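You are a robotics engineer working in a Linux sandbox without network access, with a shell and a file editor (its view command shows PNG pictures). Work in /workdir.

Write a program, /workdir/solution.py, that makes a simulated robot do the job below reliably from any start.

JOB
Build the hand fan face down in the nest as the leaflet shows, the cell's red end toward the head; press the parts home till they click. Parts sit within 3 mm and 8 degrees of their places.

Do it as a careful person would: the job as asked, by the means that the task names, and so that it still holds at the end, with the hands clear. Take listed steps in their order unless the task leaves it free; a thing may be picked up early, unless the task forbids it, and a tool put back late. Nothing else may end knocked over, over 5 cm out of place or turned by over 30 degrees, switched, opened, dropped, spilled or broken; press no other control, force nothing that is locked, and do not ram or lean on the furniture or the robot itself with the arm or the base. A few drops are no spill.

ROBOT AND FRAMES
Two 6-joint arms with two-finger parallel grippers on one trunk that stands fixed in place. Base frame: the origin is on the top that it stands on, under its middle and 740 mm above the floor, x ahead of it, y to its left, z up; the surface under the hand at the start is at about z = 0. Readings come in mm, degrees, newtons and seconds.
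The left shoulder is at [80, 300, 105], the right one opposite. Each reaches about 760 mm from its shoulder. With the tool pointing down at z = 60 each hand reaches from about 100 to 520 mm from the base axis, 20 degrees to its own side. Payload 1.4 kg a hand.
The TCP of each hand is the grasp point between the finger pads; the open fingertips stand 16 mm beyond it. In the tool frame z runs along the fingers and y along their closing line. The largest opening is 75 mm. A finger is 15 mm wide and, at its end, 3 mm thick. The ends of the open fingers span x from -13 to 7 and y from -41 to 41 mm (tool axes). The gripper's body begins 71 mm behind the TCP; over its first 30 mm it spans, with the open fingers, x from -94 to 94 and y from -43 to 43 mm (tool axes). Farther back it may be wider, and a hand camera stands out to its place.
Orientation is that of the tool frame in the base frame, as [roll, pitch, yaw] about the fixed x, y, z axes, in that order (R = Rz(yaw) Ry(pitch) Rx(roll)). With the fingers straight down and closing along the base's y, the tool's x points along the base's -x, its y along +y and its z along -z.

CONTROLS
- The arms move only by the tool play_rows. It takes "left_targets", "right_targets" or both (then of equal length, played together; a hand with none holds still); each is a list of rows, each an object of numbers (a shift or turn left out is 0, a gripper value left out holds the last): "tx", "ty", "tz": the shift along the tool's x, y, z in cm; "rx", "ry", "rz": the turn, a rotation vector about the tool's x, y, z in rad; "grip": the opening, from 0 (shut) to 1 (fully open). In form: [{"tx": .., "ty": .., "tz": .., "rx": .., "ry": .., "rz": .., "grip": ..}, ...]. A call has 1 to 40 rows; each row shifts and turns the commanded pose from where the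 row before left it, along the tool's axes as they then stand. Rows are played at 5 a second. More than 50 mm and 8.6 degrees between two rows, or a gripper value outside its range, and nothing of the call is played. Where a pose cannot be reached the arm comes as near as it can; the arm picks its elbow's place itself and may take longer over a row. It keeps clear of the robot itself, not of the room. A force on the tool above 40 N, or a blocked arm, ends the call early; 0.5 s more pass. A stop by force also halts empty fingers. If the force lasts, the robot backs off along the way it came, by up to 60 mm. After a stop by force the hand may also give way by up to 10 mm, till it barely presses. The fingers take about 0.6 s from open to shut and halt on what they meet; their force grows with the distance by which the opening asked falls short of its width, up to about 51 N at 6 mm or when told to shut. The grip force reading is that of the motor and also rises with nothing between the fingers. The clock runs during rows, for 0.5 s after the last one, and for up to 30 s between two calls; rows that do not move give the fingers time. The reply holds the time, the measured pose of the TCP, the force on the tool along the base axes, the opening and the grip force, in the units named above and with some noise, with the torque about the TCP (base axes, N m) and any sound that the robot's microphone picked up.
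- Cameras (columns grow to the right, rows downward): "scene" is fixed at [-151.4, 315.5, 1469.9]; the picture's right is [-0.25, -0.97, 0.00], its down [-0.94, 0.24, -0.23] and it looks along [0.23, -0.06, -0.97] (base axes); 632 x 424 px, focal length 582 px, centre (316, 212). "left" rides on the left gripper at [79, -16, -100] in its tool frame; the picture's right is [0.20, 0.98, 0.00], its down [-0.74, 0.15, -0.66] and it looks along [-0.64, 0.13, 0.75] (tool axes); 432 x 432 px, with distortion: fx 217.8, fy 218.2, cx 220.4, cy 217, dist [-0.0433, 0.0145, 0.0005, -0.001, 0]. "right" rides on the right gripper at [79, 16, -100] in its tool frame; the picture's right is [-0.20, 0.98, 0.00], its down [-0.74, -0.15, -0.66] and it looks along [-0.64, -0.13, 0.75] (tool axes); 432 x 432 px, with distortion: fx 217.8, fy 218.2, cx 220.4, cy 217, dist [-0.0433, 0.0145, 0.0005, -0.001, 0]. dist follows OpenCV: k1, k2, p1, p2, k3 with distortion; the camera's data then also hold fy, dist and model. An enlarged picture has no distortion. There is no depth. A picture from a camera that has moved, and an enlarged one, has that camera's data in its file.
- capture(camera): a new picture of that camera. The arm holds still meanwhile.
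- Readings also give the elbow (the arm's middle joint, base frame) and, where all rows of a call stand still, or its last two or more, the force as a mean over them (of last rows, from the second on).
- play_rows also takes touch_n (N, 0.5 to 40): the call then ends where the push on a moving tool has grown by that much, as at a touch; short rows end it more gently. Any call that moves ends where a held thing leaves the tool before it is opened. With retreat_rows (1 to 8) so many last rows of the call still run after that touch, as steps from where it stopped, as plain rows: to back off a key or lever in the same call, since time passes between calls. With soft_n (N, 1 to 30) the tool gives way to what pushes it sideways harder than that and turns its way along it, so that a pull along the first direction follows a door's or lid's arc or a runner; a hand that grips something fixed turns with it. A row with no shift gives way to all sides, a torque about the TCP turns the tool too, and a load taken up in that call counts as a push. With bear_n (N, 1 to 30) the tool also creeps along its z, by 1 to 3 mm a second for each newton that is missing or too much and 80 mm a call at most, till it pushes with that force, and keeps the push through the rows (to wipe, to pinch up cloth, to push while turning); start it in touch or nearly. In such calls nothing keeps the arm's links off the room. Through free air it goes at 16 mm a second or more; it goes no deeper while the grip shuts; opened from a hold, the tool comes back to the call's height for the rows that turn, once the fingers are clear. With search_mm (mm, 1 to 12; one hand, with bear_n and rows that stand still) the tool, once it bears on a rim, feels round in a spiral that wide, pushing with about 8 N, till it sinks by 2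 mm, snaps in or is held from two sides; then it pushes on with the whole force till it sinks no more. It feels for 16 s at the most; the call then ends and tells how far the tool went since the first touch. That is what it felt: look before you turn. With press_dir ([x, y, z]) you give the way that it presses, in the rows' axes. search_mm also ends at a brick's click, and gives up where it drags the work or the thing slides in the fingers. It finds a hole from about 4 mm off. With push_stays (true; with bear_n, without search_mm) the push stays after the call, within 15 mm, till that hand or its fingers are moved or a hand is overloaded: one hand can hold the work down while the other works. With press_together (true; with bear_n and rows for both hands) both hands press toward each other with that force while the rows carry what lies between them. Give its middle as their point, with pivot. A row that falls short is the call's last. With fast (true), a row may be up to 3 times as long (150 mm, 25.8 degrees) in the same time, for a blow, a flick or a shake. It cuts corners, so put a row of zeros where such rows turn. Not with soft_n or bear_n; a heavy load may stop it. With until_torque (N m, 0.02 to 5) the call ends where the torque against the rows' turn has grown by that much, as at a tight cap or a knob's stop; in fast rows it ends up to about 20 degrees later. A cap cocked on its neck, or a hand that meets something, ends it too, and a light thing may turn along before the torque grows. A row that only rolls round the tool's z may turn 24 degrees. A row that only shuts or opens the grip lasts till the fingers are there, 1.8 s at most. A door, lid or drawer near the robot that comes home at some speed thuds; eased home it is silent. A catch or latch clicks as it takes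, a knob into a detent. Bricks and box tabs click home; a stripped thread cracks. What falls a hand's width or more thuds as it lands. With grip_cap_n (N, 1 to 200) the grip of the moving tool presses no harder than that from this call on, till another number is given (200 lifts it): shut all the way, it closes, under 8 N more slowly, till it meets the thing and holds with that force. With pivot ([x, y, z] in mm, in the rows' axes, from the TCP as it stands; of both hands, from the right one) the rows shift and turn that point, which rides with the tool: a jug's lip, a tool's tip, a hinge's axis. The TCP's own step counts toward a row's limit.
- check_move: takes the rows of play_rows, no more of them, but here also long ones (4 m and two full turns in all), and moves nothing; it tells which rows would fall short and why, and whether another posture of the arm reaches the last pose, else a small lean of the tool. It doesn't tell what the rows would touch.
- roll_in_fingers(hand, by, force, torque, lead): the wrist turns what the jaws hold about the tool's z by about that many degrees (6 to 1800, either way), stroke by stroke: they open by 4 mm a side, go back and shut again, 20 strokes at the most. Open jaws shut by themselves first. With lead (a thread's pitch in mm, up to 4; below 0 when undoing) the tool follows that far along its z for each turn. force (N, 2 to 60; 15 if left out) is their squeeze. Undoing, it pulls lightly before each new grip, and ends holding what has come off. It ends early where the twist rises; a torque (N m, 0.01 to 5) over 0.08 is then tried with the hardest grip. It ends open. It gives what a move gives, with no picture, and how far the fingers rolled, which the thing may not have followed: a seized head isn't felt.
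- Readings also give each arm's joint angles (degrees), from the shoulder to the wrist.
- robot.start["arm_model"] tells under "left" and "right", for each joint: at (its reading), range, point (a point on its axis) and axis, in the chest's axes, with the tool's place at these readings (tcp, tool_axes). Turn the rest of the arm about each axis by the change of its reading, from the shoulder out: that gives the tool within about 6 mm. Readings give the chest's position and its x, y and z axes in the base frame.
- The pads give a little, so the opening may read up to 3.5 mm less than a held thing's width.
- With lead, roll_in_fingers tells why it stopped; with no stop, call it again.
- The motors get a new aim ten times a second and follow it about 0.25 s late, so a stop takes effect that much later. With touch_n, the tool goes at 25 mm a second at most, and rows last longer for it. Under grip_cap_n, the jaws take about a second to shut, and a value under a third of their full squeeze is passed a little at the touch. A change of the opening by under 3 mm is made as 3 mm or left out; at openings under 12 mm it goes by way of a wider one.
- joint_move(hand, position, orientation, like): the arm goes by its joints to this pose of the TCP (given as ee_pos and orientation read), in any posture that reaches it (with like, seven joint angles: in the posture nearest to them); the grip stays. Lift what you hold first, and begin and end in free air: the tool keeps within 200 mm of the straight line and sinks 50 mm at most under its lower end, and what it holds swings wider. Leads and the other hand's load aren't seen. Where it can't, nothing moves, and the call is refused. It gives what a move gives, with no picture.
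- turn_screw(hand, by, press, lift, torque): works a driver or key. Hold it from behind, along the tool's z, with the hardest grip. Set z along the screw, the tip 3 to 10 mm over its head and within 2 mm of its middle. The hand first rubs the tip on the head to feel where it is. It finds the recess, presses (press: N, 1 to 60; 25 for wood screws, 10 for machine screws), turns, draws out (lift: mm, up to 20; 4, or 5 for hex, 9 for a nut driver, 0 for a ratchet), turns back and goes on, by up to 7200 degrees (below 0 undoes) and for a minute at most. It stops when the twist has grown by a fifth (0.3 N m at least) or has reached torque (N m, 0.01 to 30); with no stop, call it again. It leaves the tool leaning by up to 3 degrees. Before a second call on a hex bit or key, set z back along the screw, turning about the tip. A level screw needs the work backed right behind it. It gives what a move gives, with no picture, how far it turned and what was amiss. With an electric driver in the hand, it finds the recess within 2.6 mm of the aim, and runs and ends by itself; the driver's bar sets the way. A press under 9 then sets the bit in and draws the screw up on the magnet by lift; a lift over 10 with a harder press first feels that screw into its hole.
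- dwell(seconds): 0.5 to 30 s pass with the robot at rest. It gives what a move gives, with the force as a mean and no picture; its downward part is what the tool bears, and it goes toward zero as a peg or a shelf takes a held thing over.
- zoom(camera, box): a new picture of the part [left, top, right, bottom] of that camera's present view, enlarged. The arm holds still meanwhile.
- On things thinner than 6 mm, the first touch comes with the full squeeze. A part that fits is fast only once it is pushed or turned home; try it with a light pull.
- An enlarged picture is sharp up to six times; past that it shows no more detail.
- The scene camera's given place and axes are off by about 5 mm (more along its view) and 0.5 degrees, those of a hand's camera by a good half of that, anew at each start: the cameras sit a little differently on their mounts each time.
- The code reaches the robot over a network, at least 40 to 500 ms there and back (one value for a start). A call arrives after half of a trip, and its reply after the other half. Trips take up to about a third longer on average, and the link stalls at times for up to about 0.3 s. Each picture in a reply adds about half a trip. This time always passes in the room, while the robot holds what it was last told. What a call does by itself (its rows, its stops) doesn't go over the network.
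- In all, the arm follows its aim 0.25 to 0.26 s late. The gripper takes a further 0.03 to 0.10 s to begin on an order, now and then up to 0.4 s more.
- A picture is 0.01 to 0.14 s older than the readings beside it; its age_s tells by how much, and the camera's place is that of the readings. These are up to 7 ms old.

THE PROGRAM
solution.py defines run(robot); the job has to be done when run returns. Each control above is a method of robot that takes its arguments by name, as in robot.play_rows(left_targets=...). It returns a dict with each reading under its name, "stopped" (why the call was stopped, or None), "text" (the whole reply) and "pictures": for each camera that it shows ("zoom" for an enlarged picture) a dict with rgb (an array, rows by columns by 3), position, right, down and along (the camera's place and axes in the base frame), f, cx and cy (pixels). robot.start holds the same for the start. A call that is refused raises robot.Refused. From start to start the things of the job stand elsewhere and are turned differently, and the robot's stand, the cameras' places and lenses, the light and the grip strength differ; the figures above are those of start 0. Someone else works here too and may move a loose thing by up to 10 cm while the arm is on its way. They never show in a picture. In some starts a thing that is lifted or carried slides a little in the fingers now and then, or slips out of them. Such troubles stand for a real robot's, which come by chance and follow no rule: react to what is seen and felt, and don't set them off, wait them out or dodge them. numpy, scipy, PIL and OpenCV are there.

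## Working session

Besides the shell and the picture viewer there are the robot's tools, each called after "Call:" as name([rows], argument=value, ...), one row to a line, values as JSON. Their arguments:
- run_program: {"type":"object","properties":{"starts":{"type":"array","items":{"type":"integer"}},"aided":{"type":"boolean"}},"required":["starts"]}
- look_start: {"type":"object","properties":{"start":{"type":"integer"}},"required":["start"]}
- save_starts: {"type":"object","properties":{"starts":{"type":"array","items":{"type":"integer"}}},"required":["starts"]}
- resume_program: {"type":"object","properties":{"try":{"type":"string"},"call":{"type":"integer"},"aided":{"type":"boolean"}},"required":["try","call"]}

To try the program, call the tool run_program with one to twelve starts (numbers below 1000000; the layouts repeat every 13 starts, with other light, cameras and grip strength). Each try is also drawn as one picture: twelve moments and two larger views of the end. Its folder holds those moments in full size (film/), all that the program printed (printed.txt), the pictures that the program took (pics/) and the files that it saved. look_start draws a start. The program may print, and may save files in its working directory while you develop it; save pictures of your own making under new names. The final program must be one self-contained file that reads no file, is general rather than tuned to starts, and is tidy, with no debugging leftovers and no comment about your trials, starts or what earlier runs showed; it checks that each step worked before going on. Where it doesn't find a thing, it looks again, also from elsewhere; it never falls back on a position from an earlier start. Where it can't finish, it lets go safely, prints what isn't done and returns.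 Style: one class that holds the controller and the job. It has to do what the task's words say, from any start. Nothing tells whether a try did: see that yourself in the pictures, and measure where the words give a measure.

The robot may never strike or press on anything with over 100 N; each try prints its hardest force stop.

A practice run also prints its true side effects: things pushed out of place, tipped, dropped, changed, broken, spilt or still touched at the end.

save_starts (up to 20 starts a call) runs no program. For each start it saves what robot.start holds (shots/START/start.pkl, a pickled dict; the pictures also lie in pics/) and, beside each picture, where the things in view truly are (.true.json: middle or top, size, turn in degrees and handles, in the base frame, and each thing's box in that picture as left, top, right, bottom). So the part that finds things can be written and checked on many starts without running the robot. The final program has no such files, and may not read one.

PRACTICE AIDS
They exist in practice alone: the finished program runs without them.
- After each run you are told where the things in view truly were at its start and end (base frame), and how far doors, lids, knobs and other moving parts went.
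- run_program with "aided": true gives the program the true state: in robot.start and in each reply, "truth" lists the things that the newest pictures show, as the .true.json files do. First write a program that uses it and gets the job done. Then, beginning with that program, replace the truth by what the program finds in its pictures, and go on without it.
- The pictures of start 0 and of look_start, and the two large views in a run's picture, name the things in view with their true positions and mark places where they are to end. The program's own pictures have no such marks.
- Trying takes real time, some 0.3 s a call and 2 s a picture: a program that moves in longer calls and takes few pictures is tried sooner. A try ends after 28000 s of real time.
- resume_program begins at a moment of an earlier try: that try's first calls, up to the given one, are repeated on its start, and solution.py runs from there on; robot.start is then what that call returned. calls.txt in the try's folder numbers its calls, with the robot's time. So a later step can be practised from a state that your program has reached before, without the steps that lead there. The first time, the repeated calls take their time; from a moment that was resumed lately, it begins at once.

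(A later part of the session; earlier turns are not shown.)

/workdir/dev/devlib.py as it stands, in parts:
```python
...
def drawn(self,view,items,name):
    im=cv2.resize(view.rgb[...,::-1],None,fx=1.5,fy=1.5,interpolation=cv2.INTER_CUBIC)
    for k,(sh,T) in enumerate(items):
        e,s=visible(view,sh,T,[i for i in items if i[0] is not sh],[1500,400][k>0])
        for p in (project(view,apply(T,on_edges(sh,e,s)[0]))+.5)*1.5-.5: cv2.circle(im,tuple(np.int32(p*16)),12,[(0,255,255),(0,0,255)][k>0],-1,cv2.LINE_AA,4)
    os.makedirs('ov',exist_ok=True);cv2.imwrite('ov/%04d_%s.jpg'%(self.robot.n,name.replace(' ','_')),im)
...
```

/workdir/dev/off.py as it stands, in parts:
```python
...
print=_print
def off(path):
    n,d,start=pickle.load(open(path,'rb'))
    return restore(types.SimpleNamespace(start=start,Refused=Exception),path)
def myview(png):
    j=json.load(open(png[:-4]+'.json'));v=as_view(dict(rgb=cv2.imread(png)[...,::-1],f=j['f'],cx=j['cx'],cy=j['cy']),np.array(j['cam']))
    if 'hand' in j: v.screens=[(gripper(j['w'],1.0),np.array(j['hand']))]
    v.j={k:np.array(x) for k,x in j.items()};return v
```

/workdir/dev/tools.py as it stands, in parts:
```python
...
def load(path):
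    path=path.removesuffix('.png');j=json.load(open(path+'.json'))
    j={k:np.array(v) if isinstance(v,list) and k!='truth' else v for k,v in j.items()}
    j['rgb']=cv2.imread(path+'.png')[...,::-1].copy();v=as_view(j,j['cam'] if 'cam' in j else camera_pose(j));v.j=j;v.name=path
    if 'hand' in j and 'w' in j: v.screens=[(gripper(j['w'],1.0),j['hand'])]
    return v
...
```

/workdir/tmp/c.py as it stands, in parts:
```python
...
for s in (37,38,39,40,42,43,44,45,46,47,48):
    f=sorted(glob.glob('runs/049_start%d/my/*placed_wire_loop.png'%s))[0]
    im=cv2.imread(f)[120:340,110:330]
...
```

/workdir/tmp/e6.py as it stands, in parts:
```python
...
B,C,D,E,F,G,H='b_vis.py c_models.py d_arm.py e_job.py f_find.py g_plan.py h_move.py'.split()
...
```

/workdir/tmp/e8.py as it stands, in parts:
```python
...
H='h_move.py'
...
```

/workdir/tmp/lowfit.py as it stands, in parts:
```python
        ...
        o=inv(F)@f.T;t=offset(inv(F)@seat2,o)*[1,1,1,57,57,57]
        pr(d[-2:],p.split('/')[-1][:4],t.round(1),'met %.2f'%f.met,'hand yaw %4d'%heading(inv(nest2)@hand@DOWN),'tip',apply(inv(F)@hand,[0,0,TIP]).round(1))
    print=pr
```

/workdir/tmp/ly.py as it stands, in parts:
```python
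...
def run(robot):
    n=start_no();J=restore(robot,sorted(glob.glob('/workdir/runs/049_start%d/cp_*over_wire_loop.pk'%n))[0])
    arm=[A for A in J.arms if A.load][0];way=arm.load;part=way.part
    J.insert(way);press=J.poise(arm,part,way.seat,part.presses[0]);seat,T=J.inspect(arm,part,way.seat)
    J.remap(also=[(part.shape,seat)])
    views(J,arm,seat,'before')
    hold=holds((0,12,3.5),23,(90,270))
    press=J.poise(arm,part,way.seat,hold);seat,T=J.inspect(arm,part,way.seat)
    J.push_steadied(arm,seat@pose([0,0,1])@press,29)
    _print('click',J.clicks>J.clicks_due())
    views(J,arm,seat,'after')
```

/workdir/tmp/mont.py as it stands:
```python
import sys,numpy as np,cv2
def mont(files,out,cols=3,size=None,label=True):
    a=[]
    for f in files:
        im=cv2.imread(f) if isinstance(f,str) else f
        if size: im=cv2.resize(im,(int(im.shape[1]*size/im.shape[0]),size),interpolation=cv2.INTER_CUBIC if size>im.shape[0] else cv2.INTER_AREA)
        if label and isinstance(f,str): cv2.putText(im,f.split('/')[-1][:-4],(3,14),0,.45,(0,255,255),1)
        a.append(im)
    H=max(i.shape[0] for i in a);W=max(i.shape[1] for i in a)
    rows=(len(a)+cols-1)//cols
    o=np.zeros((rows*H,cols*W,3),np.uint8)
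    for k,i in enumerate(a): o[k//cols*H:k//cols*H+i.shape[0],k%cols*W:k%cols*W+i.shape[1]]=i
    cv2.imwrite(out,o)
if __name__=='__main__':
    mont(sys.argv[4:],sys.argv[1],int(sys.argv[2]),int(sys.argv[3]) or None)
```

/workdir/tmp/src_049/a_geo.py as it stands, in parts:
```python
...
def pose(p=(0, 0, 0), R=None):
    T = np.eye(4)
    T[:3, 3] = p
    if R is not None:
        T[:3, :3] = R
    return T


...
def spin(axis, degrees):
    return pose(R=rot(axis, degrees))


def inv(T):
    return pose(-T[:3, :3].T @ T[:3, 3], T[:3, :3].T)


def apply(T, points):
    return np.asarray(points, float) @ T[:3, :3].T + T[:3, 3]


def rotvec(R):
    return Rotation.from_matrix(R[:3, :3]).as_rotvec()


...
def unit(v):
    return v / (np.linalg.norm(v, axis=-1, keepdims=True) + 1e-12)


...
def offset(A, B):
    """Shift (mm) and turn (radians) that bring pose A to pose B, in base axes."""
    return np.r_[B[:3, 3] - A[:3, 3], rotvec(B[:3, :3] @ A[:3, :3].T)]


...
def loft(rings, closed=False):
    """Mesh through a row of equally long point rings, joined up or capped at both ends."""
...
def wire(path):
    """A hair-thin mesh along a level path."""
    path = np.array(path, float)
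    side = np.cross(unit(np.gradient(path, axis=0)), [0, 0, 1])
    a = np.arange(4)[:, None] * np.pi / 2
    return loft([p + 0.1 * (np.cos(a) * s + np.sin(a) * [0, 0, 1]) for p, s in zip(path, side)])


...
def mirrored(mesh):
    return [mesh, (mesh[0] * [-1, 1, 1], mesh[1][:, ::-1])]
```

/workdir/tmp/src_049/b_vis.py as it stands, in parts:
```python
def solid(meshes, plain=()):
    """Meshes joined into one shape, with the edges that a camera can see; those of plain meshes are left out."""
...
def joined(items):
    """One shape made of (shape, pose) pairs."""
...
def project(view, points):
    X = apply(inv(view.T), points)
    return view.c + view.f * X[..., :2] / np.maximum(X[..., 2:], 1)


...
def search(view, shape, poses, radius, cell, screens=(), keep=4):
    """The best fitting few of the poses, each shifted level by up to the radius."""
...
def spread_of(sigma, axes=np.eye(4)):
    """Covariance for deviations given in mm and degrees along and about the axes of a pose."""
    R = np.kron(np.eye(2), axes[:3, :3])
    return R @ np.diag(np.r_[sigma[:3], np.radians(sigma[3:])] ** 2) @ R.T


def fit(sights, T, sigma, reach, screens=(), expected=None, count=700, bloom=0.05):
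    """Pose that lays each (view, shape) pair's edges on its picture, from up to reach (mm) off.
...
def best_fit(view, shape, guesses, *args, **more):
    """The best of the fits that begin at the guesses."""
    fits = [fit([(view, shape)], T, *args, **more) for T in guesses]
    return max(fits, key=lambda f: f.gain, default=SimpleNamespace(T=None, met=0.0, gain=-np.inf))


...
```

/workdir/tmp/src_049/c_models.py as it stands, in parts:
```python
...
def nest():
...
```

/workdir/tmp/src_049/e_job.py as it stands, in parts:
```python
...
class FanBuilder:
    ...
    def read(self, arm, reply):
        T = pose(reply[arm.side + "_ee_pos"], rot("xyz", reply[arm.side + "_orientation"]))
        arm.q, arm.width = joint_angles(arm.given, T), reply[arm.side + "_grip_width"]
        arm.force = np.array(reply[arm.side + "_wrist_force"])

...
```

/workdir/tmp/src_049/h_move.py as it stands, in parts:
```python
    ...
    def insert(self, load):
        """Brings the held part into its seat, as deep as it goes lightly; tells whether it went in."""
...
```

View /workdir/tmp/m.png

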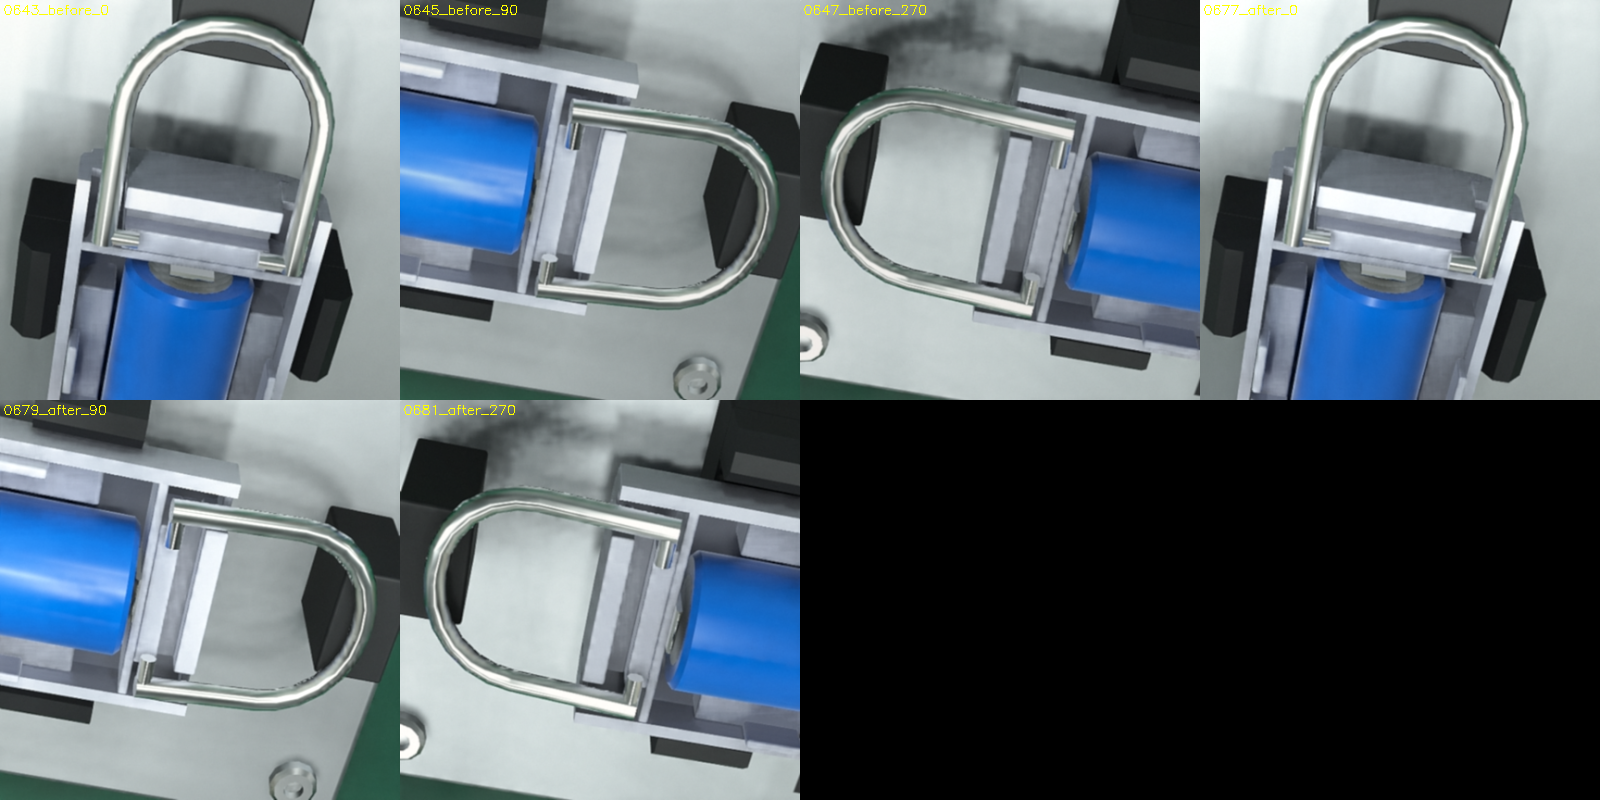

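```bash
cd /workdir && cat runs/053_start37/printed.txt | head -5; tail -3 runs/053_start37/calls.txt; python3 - <<'E'
import json
j=json.load(open('shots/11/pics/000_scene.true.json'))
for t in j['things']:
    if 'loop' in t['name'] or 'frame' in t['name']: print(t)
print([k for k in j])
E
cat dev/off.py
```

```text
click False
679 954.2 s zoom
680 960.6 s play_rows
681 960.8 s zoom
{'name': 'bare frame', 'centre': [382.0, 417.0, 9.0], 'size': [54.0, 157.0, 17.0], 'yaw': 7.0, 'tilt': 0, 'foot_top_z': [0.0, 17.0], 'box': [271, 132, 329, 172]}
{'name': 'wire loop', 'centre': [188.0, 327.0, 16.0], 'size': [31.0, 33.0, 4.0], 'yaw': -88.0, 'tilt': 0, 'foot_top_z': [13.0, 18.0], 'box': [236, 196, 254, 208]}
['time_s', 'things']
# offline access to a checkpoint: J=off(path)
import glob,types
exec(''.join(open(f).read() for f in sorted(glob.glob('/workdir/src/[a-y]_*.py')))+open('/workdir/dev/devlib.py').read())
print=_print
def off(path):
    n,d,start=pickle.load(open(path,'rb'))
    return restore(types.SimpleNamespace(start=start,Refused=Exception),path)
def myview(png):
    j=json.load(open(png[:-4]+'.json'));v=as_view(dict(rgb=cv2.imread(png)[...,::-1],f=j['f'],cx=j['cx'],cy=j['cy']),np.array(j['cam']))
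    if 'hand' in j: v.screens=[(gripper(j['w'],1.0),np.array(j['hand']))]
    v.j={k:np.array(x) for k,x in j.items()};return v
```

```bash
cd /workdir && ls runs/049_start37/my | grep -i "loop.*png" | head -6; python3 tmp/mont.py tmp/m.png 3 520 $(ls runs/049_start37/my/*sight_wire*.png | head -1) $(ls runs/049_start37/my/*held_wire*.png | head -1) runs/049_start37/ov/0627_hover_wire_loop.jpg runs/049_start37/my/0633_lowered_wire_loop.png runs/049_start37/ov/0633_lowered_wire_loop.jpg runs/049_start37/ov/0639_placed_wire_loop.jpg
```

```text
0614_sight_wire_loop.png
0623_held_wire_loop.png
0625_hover_wire_loop.png
0627_hover_wire_loop.png
0633_lowered_wire_loop.png
0639_placed_wire_loop.png
```

View /workdir/tmp/m.png

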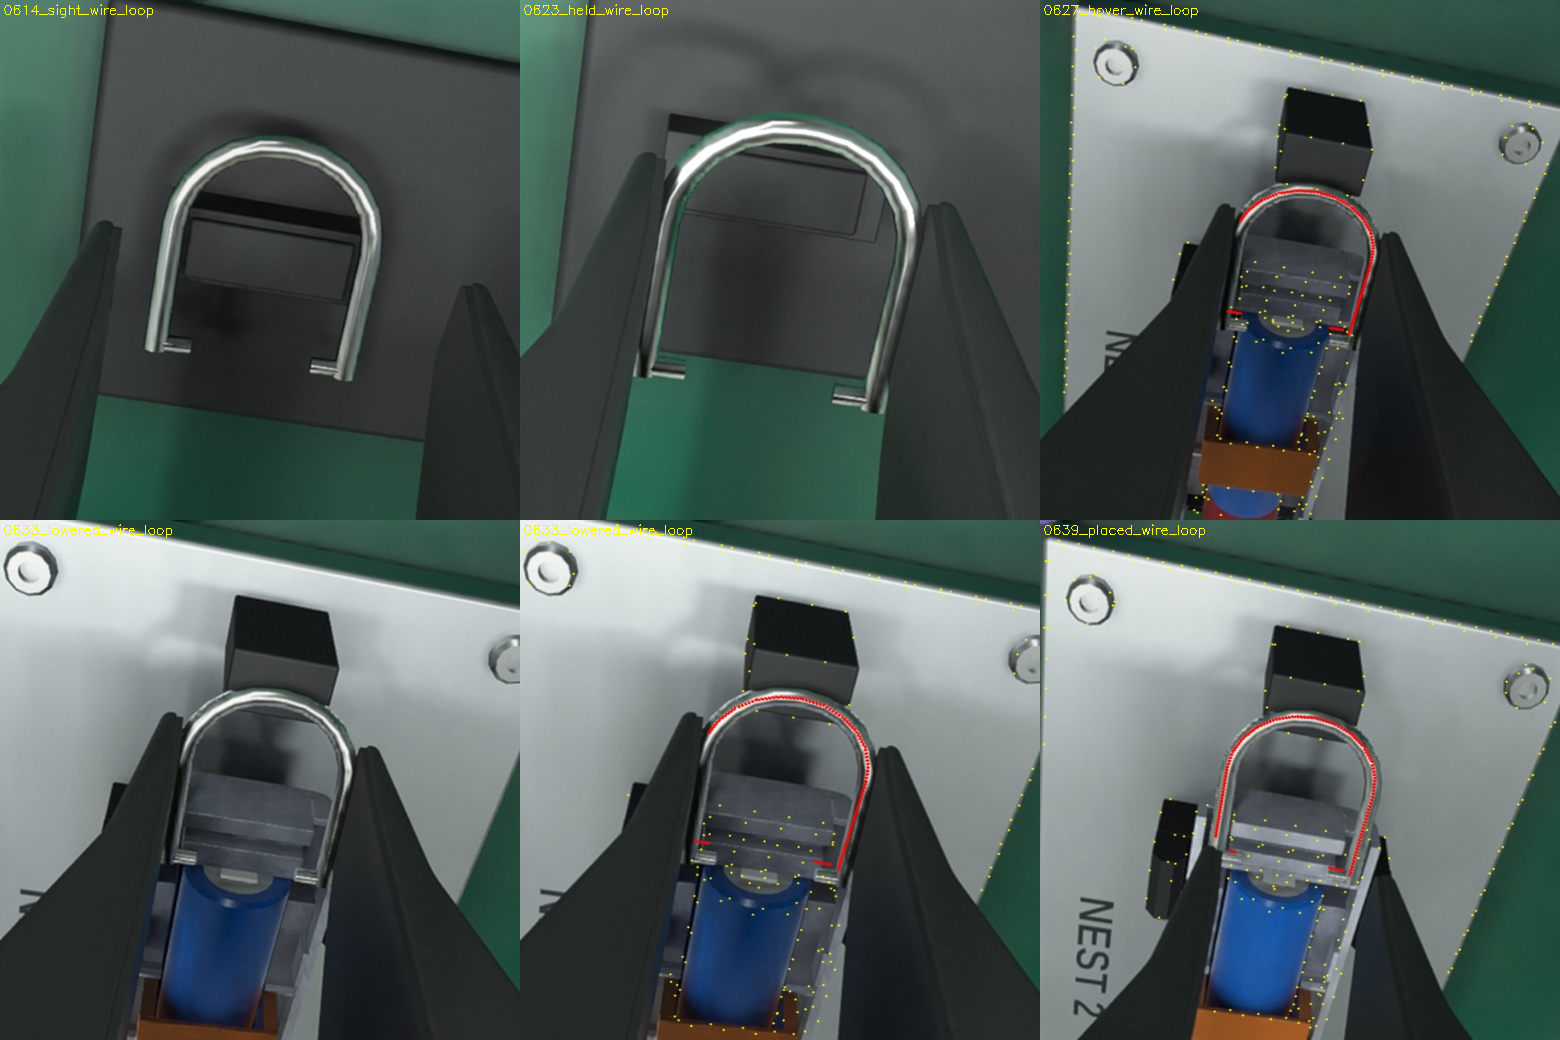

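```bash
cd /workdir && sed -n 95,148p src/a_geo.py && cat > tmp/lm.py <<'E'
exec(open('/workdir/dev/off.py').read())
J=off('runs/049_start37/cp_0624_over_wire_loop.pk')
def tubeloop(a=12.8,b=11.9,c=-1.4,end=16,r=1.5,py=15.1,pr=1.0,px=8.7,n=12):
    def rod(path,r):
        path=np.array(path,float);side=np.cross(unit(np.gradient(path,axis=0)),[0,0,1]);t=np.arange(n)[:,None]*2*np.pi/n
        return loft([p+r*(np.cos(t)*s+np.sin(t)*[0,0,1]) for p,s in zip(path,side)])
    bow=[(a*np.cos(t),b*np.sin(t)+c,2) for t in np.linspace(np.pi,2*np.pi,13)]
    s=solid([rod([(-a,end,2),*bow,(a,end,2)],r),*mirrored(rod([(px,py,2),(a-r,py,2)],pr))])
    return s
if __name__=='__main__':
    part=J.things['wire loop'];Vs=[]
    for f in sorted(glob.glob('runs/053_start37/my/*before*.png')):
        v=myview(f);seat=v.j['seat'];N=seat@inv(J.arms[0].load.seat if J.arms[0].load else J.arms[1].load.seat)
        sh=joined([(J.things[k].shape if k!='nest' else nest(),T) for k,T in J.built.items()])
        mid=pose([0,-126,30]);sh=joined([(sh,inv(mid))])
        g=search(v,sh,[N@mid],3,.4,[(tubeloop(),seat)])
        s=best_fit(v,sh,[N@mid]+g,[2,2,1,.2,.2,.5],.6,[(tubeloop(),seat)],count=3000)
        N2=s.T@inv(mid);print(offset(N@mid,s.T)[:3],s.met)
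        v.T=inv(N2)@v.T;v.screens=[];Vs.append(v)
    pickle.dump(Vs,open('tmp/Vs.pk','wb'))
    sh=tubeloop()
    T=pose([0,-138.7,32.8])@spin('x',6)
    s=fit([(v,sh) for v in Vs],T,[2,2,2,5,5,3],1,bloom=.02);print(s.T[:3,3],np.degrees(rotvec(s.T)),s.met,'pin',apply(s.T,[0,15.1,2]),'bow',apply(s.T,[0,-13.3,2]))
    os.chdir('tmp')
    for k,v in enumerate(Vs): J.drawn(v,[(J.assembly,np.eye(4)),(sh,s.T)],'t%d'%k)
E
python3 tmp/lm.py && python3 tmp/mont.py tmp/m.png 3 640 tmp/ov/*_t?.jpg
```

```text
    V, F = rings.reshape(-1, 3), np.array(faces)
    return V, F if np.linalg.det(V[F]).sum() > 0 else F[:, ::-1]


def lathe(profile, first=0, last=360, sides=48):
    """An (r, z) outline turned about z."""
    r, z = np.array(profile, float).T
    whole = last - first == 360
    angles = np.radians(np.linspace(first, last, sides + 1)[:sides + 1 - whole])
    return loft([np.c_[r * np.cos(a), r * np.sin(a), z] for a in angles], whole)


def turned(profile):
    """A full round body with this (r, z) side."""
    a = np.arange(32) * np.pi / 16
    return loft([np.c_[r * np.cos(a), r * np.sin(a), np.full(32, z)] for r, z in profile])


def tube(inner, outer, low, high, **kw):
    return lathe([(inner, low), (outer, low), (outer, high), (inner, high)], **kw)


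def disc(radius, low, high, at=(0, 0), sides=32):
    a = np.arange(sides) * 2 * np.pi / sides
    return prism(np.c_[at[0] + radius * np.cos(a), at[1] + radius * np.sin(a)], low, high)


def prism(outline, low, high, axes=(0, 1, 2)):
    """An outline drawn out along the third of the given axes."""
    return loft([np.c_[outline, np.full(len(outline), h)][:, np.argsort(axes)] for h in (low, high)])


def box(x0, x1, y0, y1, z0, z1):
    return prism([(x0, y0), (x1, y0), (x1, y1), (x0, y1)], z0, z1)


def wire(path):
    """A hair-thin mesh along a level path."""
    path = np.array(path, float)
    side = np.cross(unit(np.gradient(path, axis=0)), [0, 0, 1])
    a = np.arange(4)[:, None] * np.pi / 2
    return loft([p + 0.1 * (np.cos(a) * s + np.sin(a) * [0, 0, 1]) for p, s in zip(path, side)])


def moved(mesh, T):
    return apply(T, mesh[0]), mesh[1]


def repeated(meshes, times):
    return [moved(mesh, spin("z", 360 * k / times)) for mesh in meshes for k in range(times)]


def mirrored(mesh):
    return [mesh, (mesh[0] * [-1, 1, 1], mesh[1][:, ::-1])]
[-0.17  0.01 -0.34] 0.45361818404226084
[-1.03 -0.72  0.1 ] 0.42225261147293586
[-0.03 -1.23 -0.29] 0.4333396074749646
[  -0.36 -138.56   33.02] [6.01 0.69 0.53] 0.4992086839269296 pin [  -0.47 -123.76   36.59] bow [  -0.22 -152.     33.62]
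```

View /workdir/tmp/m.png

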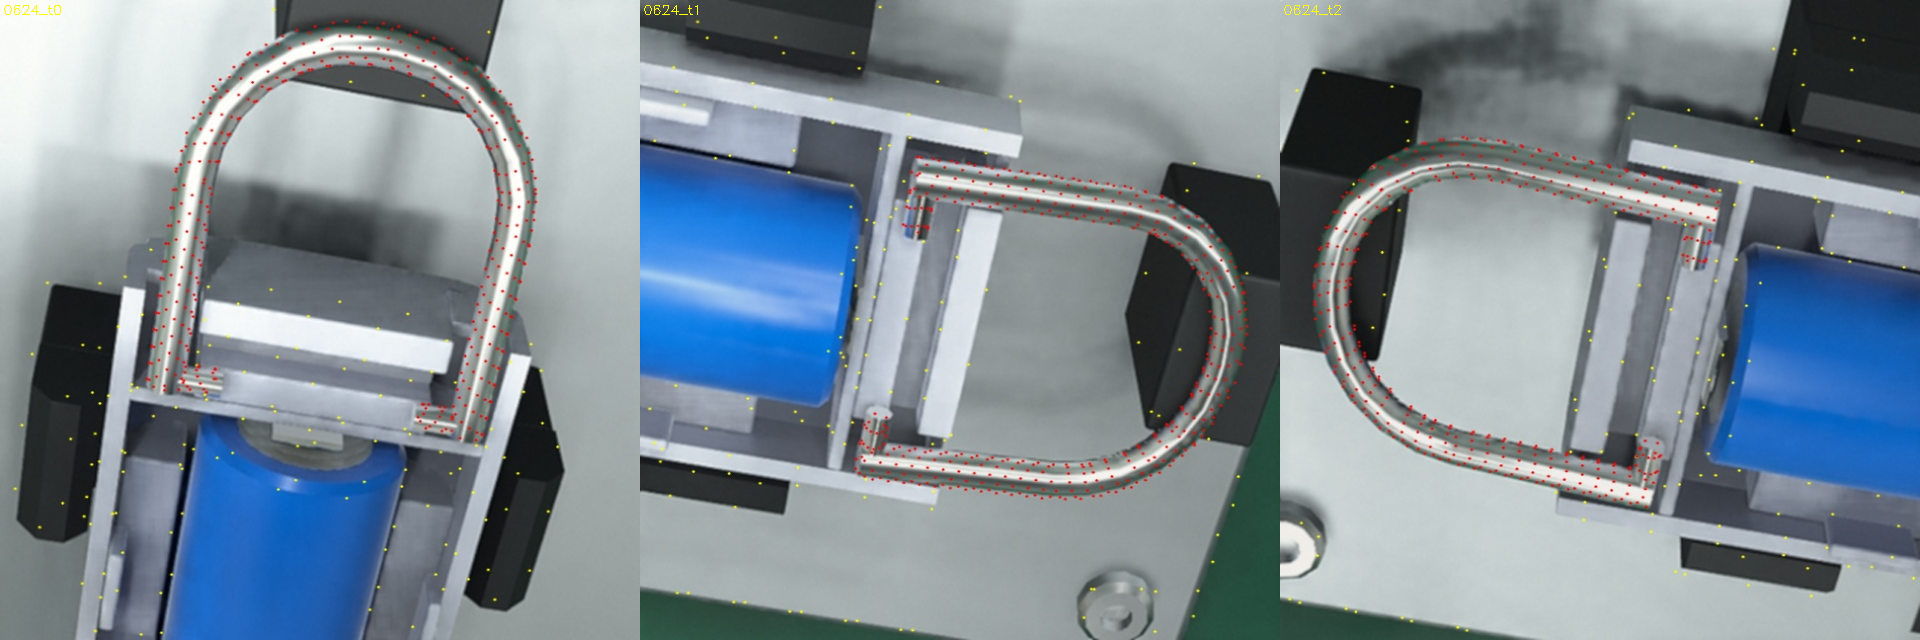

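```bash
cd /workdir && cat > tmp/lh.py <<'E'
exec(open('/workdir/dev/off.py').read())
sys.path.insert(0,'tmp');from mont import mont
def mark(v,T,col,im,sh):
    for p in (project(v,apply(T,sh.V[::4]))+.5)*1-.5: cv2.circle(im,tuple(np.int32(p*16)),24,col,-1,cv2.LINE_AA,4)
o=[]
for s in range(37,49):
    J=off(sorted(glob.glob('runs/049_start%d/cp_*over_wire_loop.pk'%s))[0]);way=[A.load for A in J.arms if A.load][0];part=way.part
    f=[f for f in sorted(glob.glob('runs/049_start%d/my/*held_wire_loop.png'%s)) if int(f.split('/')[-1][:4])<=J.robot.n][-1]
    v=myview(f);H=v.j['hand'];T=H@way.pose
    im=v.rgb[...,::-1].copy();mark(v,T,(0,0,255),im,part.shape)
    d=offset(np.eye(4),way.grasp.pose@way.pose)*[1,1,1,57,57,57]
    print(s,d,'start z %.1f'%way.start[2,3],'tilt',np.degrees(way.start[2,:2]),'lean',way.grasp.lean)
    cv2.putText(im,str(s),(5,20),0,.7,(0,255,255),2);o.append(im)
mont(o,'tmp/m.png',4,400)
E
python3 tmp/lh.py
```

```text
37 [  0.42  -0.93   1.48 -10.33   0.8   -0.3 ] start z 14.0 tilt [ 0.33 -0.1 ] lean 15
38 [ 0.53 -0.31  1.62 -8.46  0.47 -0.29] start z 14.1 tilt [-0.51  0.14] lean 15
39 [ 0.34  0.08  2.44 -1.58  0.44 -0.67] start z 14.1 tilt [ 0.33 -0.33] lean 15
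40 [ 0.11 -0.35 -0.71 -9.08  0.22  0.25] start z 14.1 tilt [-0.17 -0.28] lean 15
41 [  0.34  -1.4    1.11 -10.08   0.75   0.19] start z 14.0 tilt [ 0.92 -0.43] lean 15
42 [0.08 0.59 0.61 1.05 0.68 0.85] start z 14.0 tilt [-0.01 -0.52] lean 0
43 [ 0.13 -0.71  0.12  0.37  0.25  0.01] start z 13.9 tilt [-0.4   0.23] lean 0
44 [ 0.08  0.34  0.25 -0.77  0.27 -0.23] start z 13.9 tilt [0.26 0.13] lean 0
45 [-0.05  0.09  0.22 -0.34  0.03  0.51] start z 13.9 tilt [-0.15  0.27] lean 0
46 [ 0.19 -0.06  0.29 -0.54  0.59  0.4 ] start z 14.1 tilt [-0.16  0.2 ] lean 15
47 [ 0.17  0.25  0.35 -0.47  0.1   0.4 ] start z 14.0 tilt [0.47 0.25] lean 0
48 [ 0.2   0.57  0.35 -0.09  0.19 -0.59] start z 13.8 tilt [0.02 0.82] lean 0
```

View /workdir/tmp/m.png

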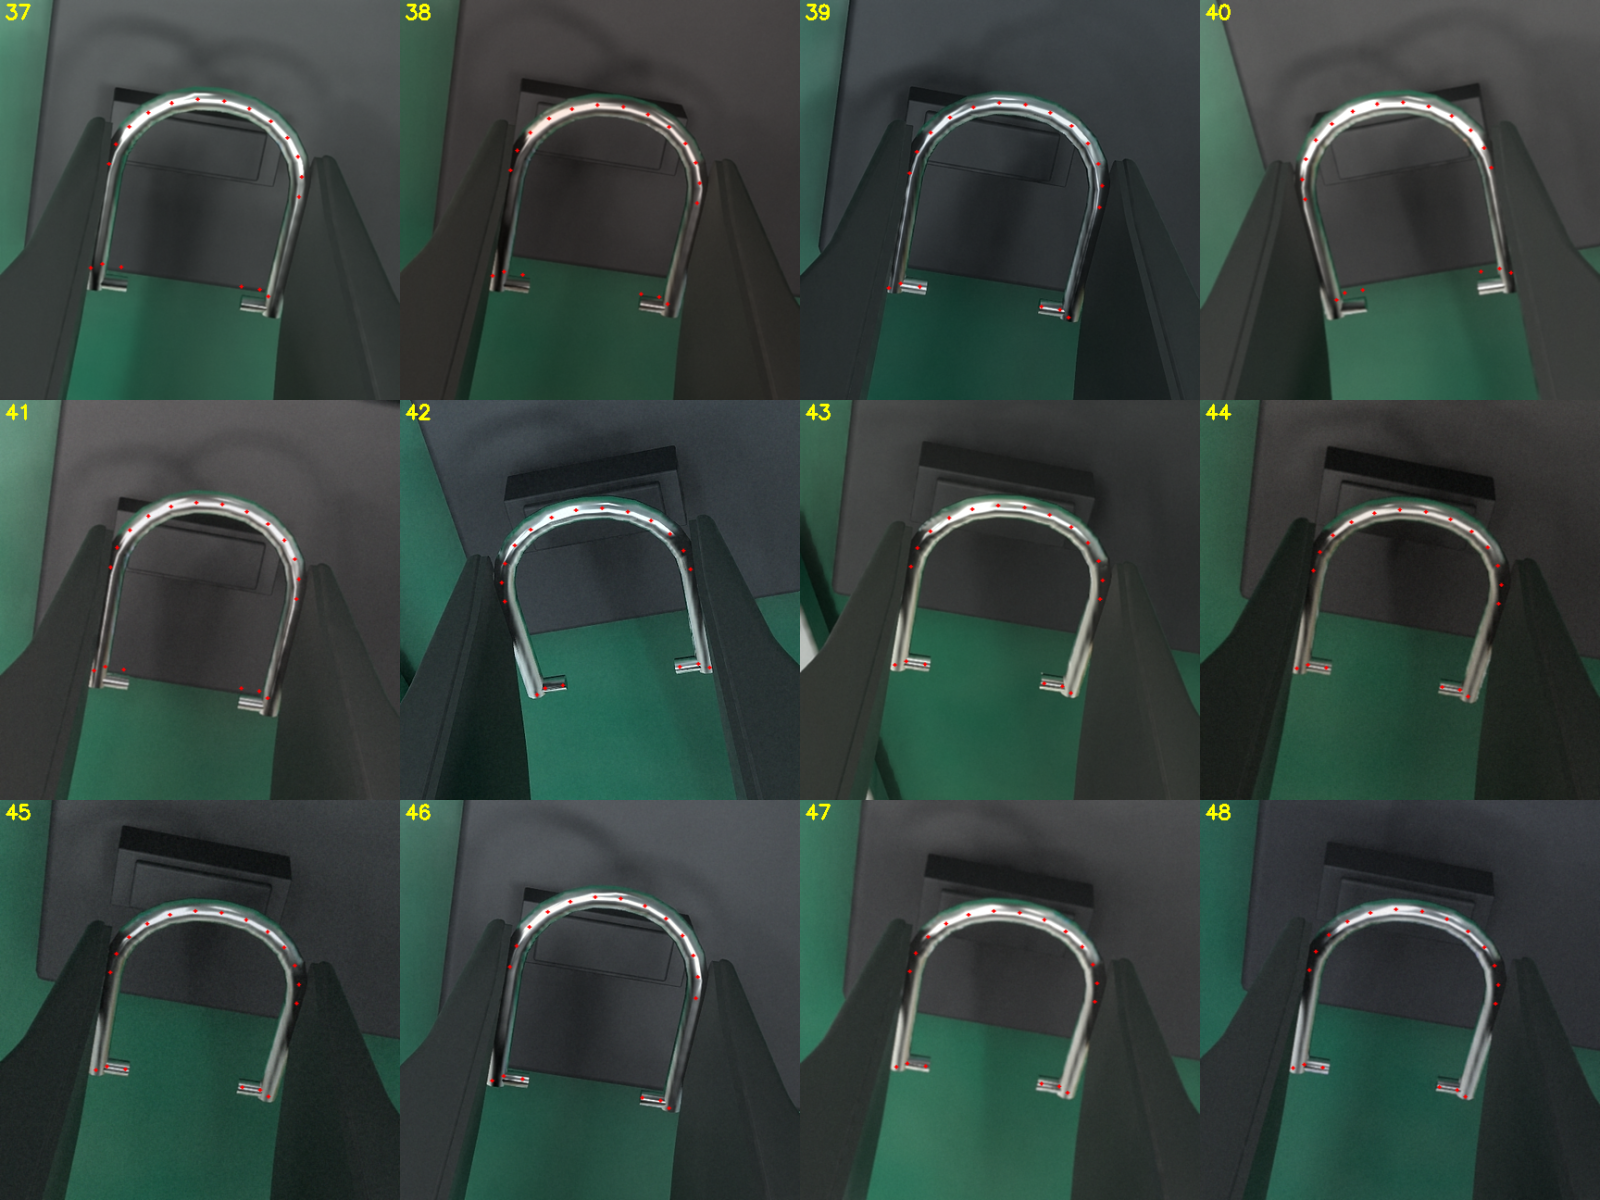

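```bash
cd /workdir && cat > tmp/lp.py <<'E'
exec(open('/workdir/dev/off.py').read())
sys.path.insert(0,'tmp');from mont import mont
def model(k,legs=True):
    bow = [(12.8 * np.cos(a), 11.9 * np.sin(a) - 1.4, 2) for a in np.linspace(np.pi, 2 * np.pi, 13)]
    shape = solid([wire([(-12.8, 16, 2), *bow, (12.8, 16, 2)] if legs else bow[1:-1]), *mirrored(wire([(8.7, 15.1, 2), (11.4, 15.1, 2)]))*k])
    shape.gleam = 1.1
    return shape
def mark(v,T,col,im,sh):
    for p in (project(v,apply(T,sh.V[::4]))+.5)*1-.5: cv2.circle(im,tuple(np.int32(p*16)),14,col,-1,cv2.LINE_AA,4)
if __name__=='__main__':
  o=[];B=pose([0,-13.3,2])
  sh=joined([(model(5),inv(B))]);sh.gleam=1.1
  for s in range(37,49):
    J=off(sorted(glob.glob('runs/049_start%d/cp_*over_wire_loop.pk'%s))[0])
    for k,f in enumerate(sorted(glob.glob('runs/049_start%d/my/*placed_wire_loop.png'%s))[:4]):
        v=myview(f);seat=v.j['seat'];scr=[(J.assembly,v.j['nest'])]
        G=[seat@pose([0,y,.15])@B@spin('x',p) for y in (-2,0,2) for p in (2,6)]
        fits=[fit([(v,sh)],T,spread_of([1,1.5,.1,2,.5,2],seat),.8,scr,bloom=.1) for T in G]
        r=max(fits,key=lambda f:f.gain);D=inv(seat)@r.T@inv(B)
        pins=apply(D,[[-10,15.1,2],[10,15.1,2]])-[[-10,15.1,2],[10,15.1,2]]
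        print(s,k,f[-25:-21],'pins x %.1f y %.1f %.1f z %.1f %.1f'%(pins[0,0],*pins[:,1],*pins[:,2]),'met %.2f'%r.met)
        if k==0:
            im=v.rgb[...,::-1].copy();mark(v,r.T,(0,0,255),im,sh);im=cv2.resize(im[120:340,110:330],(400,400),interpolation=cv2.INTER_CUBIC)
            cv2.putText(im,str(s),(5,20),0,.7,(0,255,255),2);o.append(im)
  mont(o,'tmp/m.png',4,400)
E
python3 tmp/lp.py; for s in 37 38 39 40 41 42 43 44 45 46 47 48; do echo -n "$s: "; awk '/built cell clamp/{f=1} /built wire loop/{f=0} f' runs/049_start$s/log.txt | grep -E "snap" | cut -c1-8; done
```

```text
37 0 0639 pins x 0.1 y 1.6 1.6 z 4.6 4.7 met 0.47
37 1 0666 pins x 0.5 y 2.3 1.8 z 4.2 4.2 met 0.48
37 2 0673 pins x 0.5 y 2.1 1.6 z 4.1 4.1 met 0.48
37 3 0732 pins x 0.5 y 2.2 1.8 z 4.2 4.2 met 0.45
38 0 0571 pins x 0.2 y 0.0 -0.2 z 2.4 2.4 met 0.40
38 1 0599 pins x 0.2 y 0.0 -0.2 z 2.5 2.5 met 0.41
38 2 0626 pins x 0.2 y 0.1 -0.1 z 2.4 2.4 met 0.43
38 3 0650 pins x 0.2 y 0.0 -0.3 z 2.5 2.5 met 0.42
39 0 0562 pins x -0.6 y 1.0 0.7 z 2.5 2.4 met 0.35
39 1 0587 pins x -0.1 y 1.1 0.6 z 2.3 2.3 met 0.36
39 2 0612 pins x -0.2 y 1.0 0.5 z 2.3 2.3 met 0.35
39 3 0641 pins x -0.4 y 0.4 -0.1 z 2.3 2.3 met 0.34
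40 0 0621 pins x 0.1 y 0.0 -0.3 z 0.9 0.9 met 0.36
40 1 0644 pins x 0.2 y 0.1 0.1 z 1.6 1.6 met 0.38
40 2 0669 pins x 0.1 y 0.7 0.8 z 2.1 2.1 met 0.37
41 0 0632 pins x 0.8 y -3.9 -3.8 z 2.5 2.5 met 0.19
41 1 0670 pins x 0.2 y 0.2 0.3 z 0.8 0.9 met 0.31
41 2 0695 pins x 0.2 y 0.2 0.3 z 0.4 0.5 met 0.34
41 3 0721 pins x 0.1 y 0.1 0.5 z 0.3 0.3 met 0.37
42 0 0540 pins x 0.3 y 0.5 0.7 z 2.8 2.8 met 0.39
42 1 0564 pins x 0.2 y 0.6 0.9 z 2.6 2.7 met 0.37
42 2 0586 pins x 0.2 y -0.1 0.3 z 2.5 2.5 met 0.39
42 3 0608 pins x 0.2 y 0.2 0.5 z 2.6 2.6 met 0.39
43 0 0585 pins x -0.1 y 0.8 0.9 z 1.7 1.8 met 0.38
44 0 0546 pins x -0.0 y 1.1 0.4 z 1.7 1.7 met 0.33
44 1 0568 pins x -0.4 y 0.8 0.6 z 2.0 1.9 met 0.38
45 0 0554 pins x -0.3 y 1.0 0.8 z 2.3 2.3 met 0.35
45 1 0579 pins x -0.2 y 1.2 0.7 z 2.5 2.5 met 0.37
45 2 0602 pins x -0.2 y 0.9 0.4 z 2.5 2.6 met 0.37
45 3 0628 pins x -0.3 y 1.0 0.5 z 2.6 2.6 met 0.36
46 0 0602 pins x 0.1 y 0.4 -0.1 z 2.4 2.3 met 0.37
47 0 0591 pins x -0.1 y 0.9 0.7 z 2.0 1.9 met 0.38
48 0 0569 pins x -1.2 y 1.4 0.6 z 3.4 3.4 met 0.30
48 1 0576 pins x -1.4 y 1.2 0.8 z 3.4 3.4 met 0.30
48 2 0601 pins x -0.8 y 1.3 0.5 z 3.4 3.3 met 0.29
48 3 0626 pins x -0.8 y 1.2 0.3 z 3.1 3.1 met 0.28
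37: 38: 39:   #799  
40: 41: 42: 43:   #602  
44:   #585  
45:   #677  
46:   #617  
47:   #604  
48: 
```

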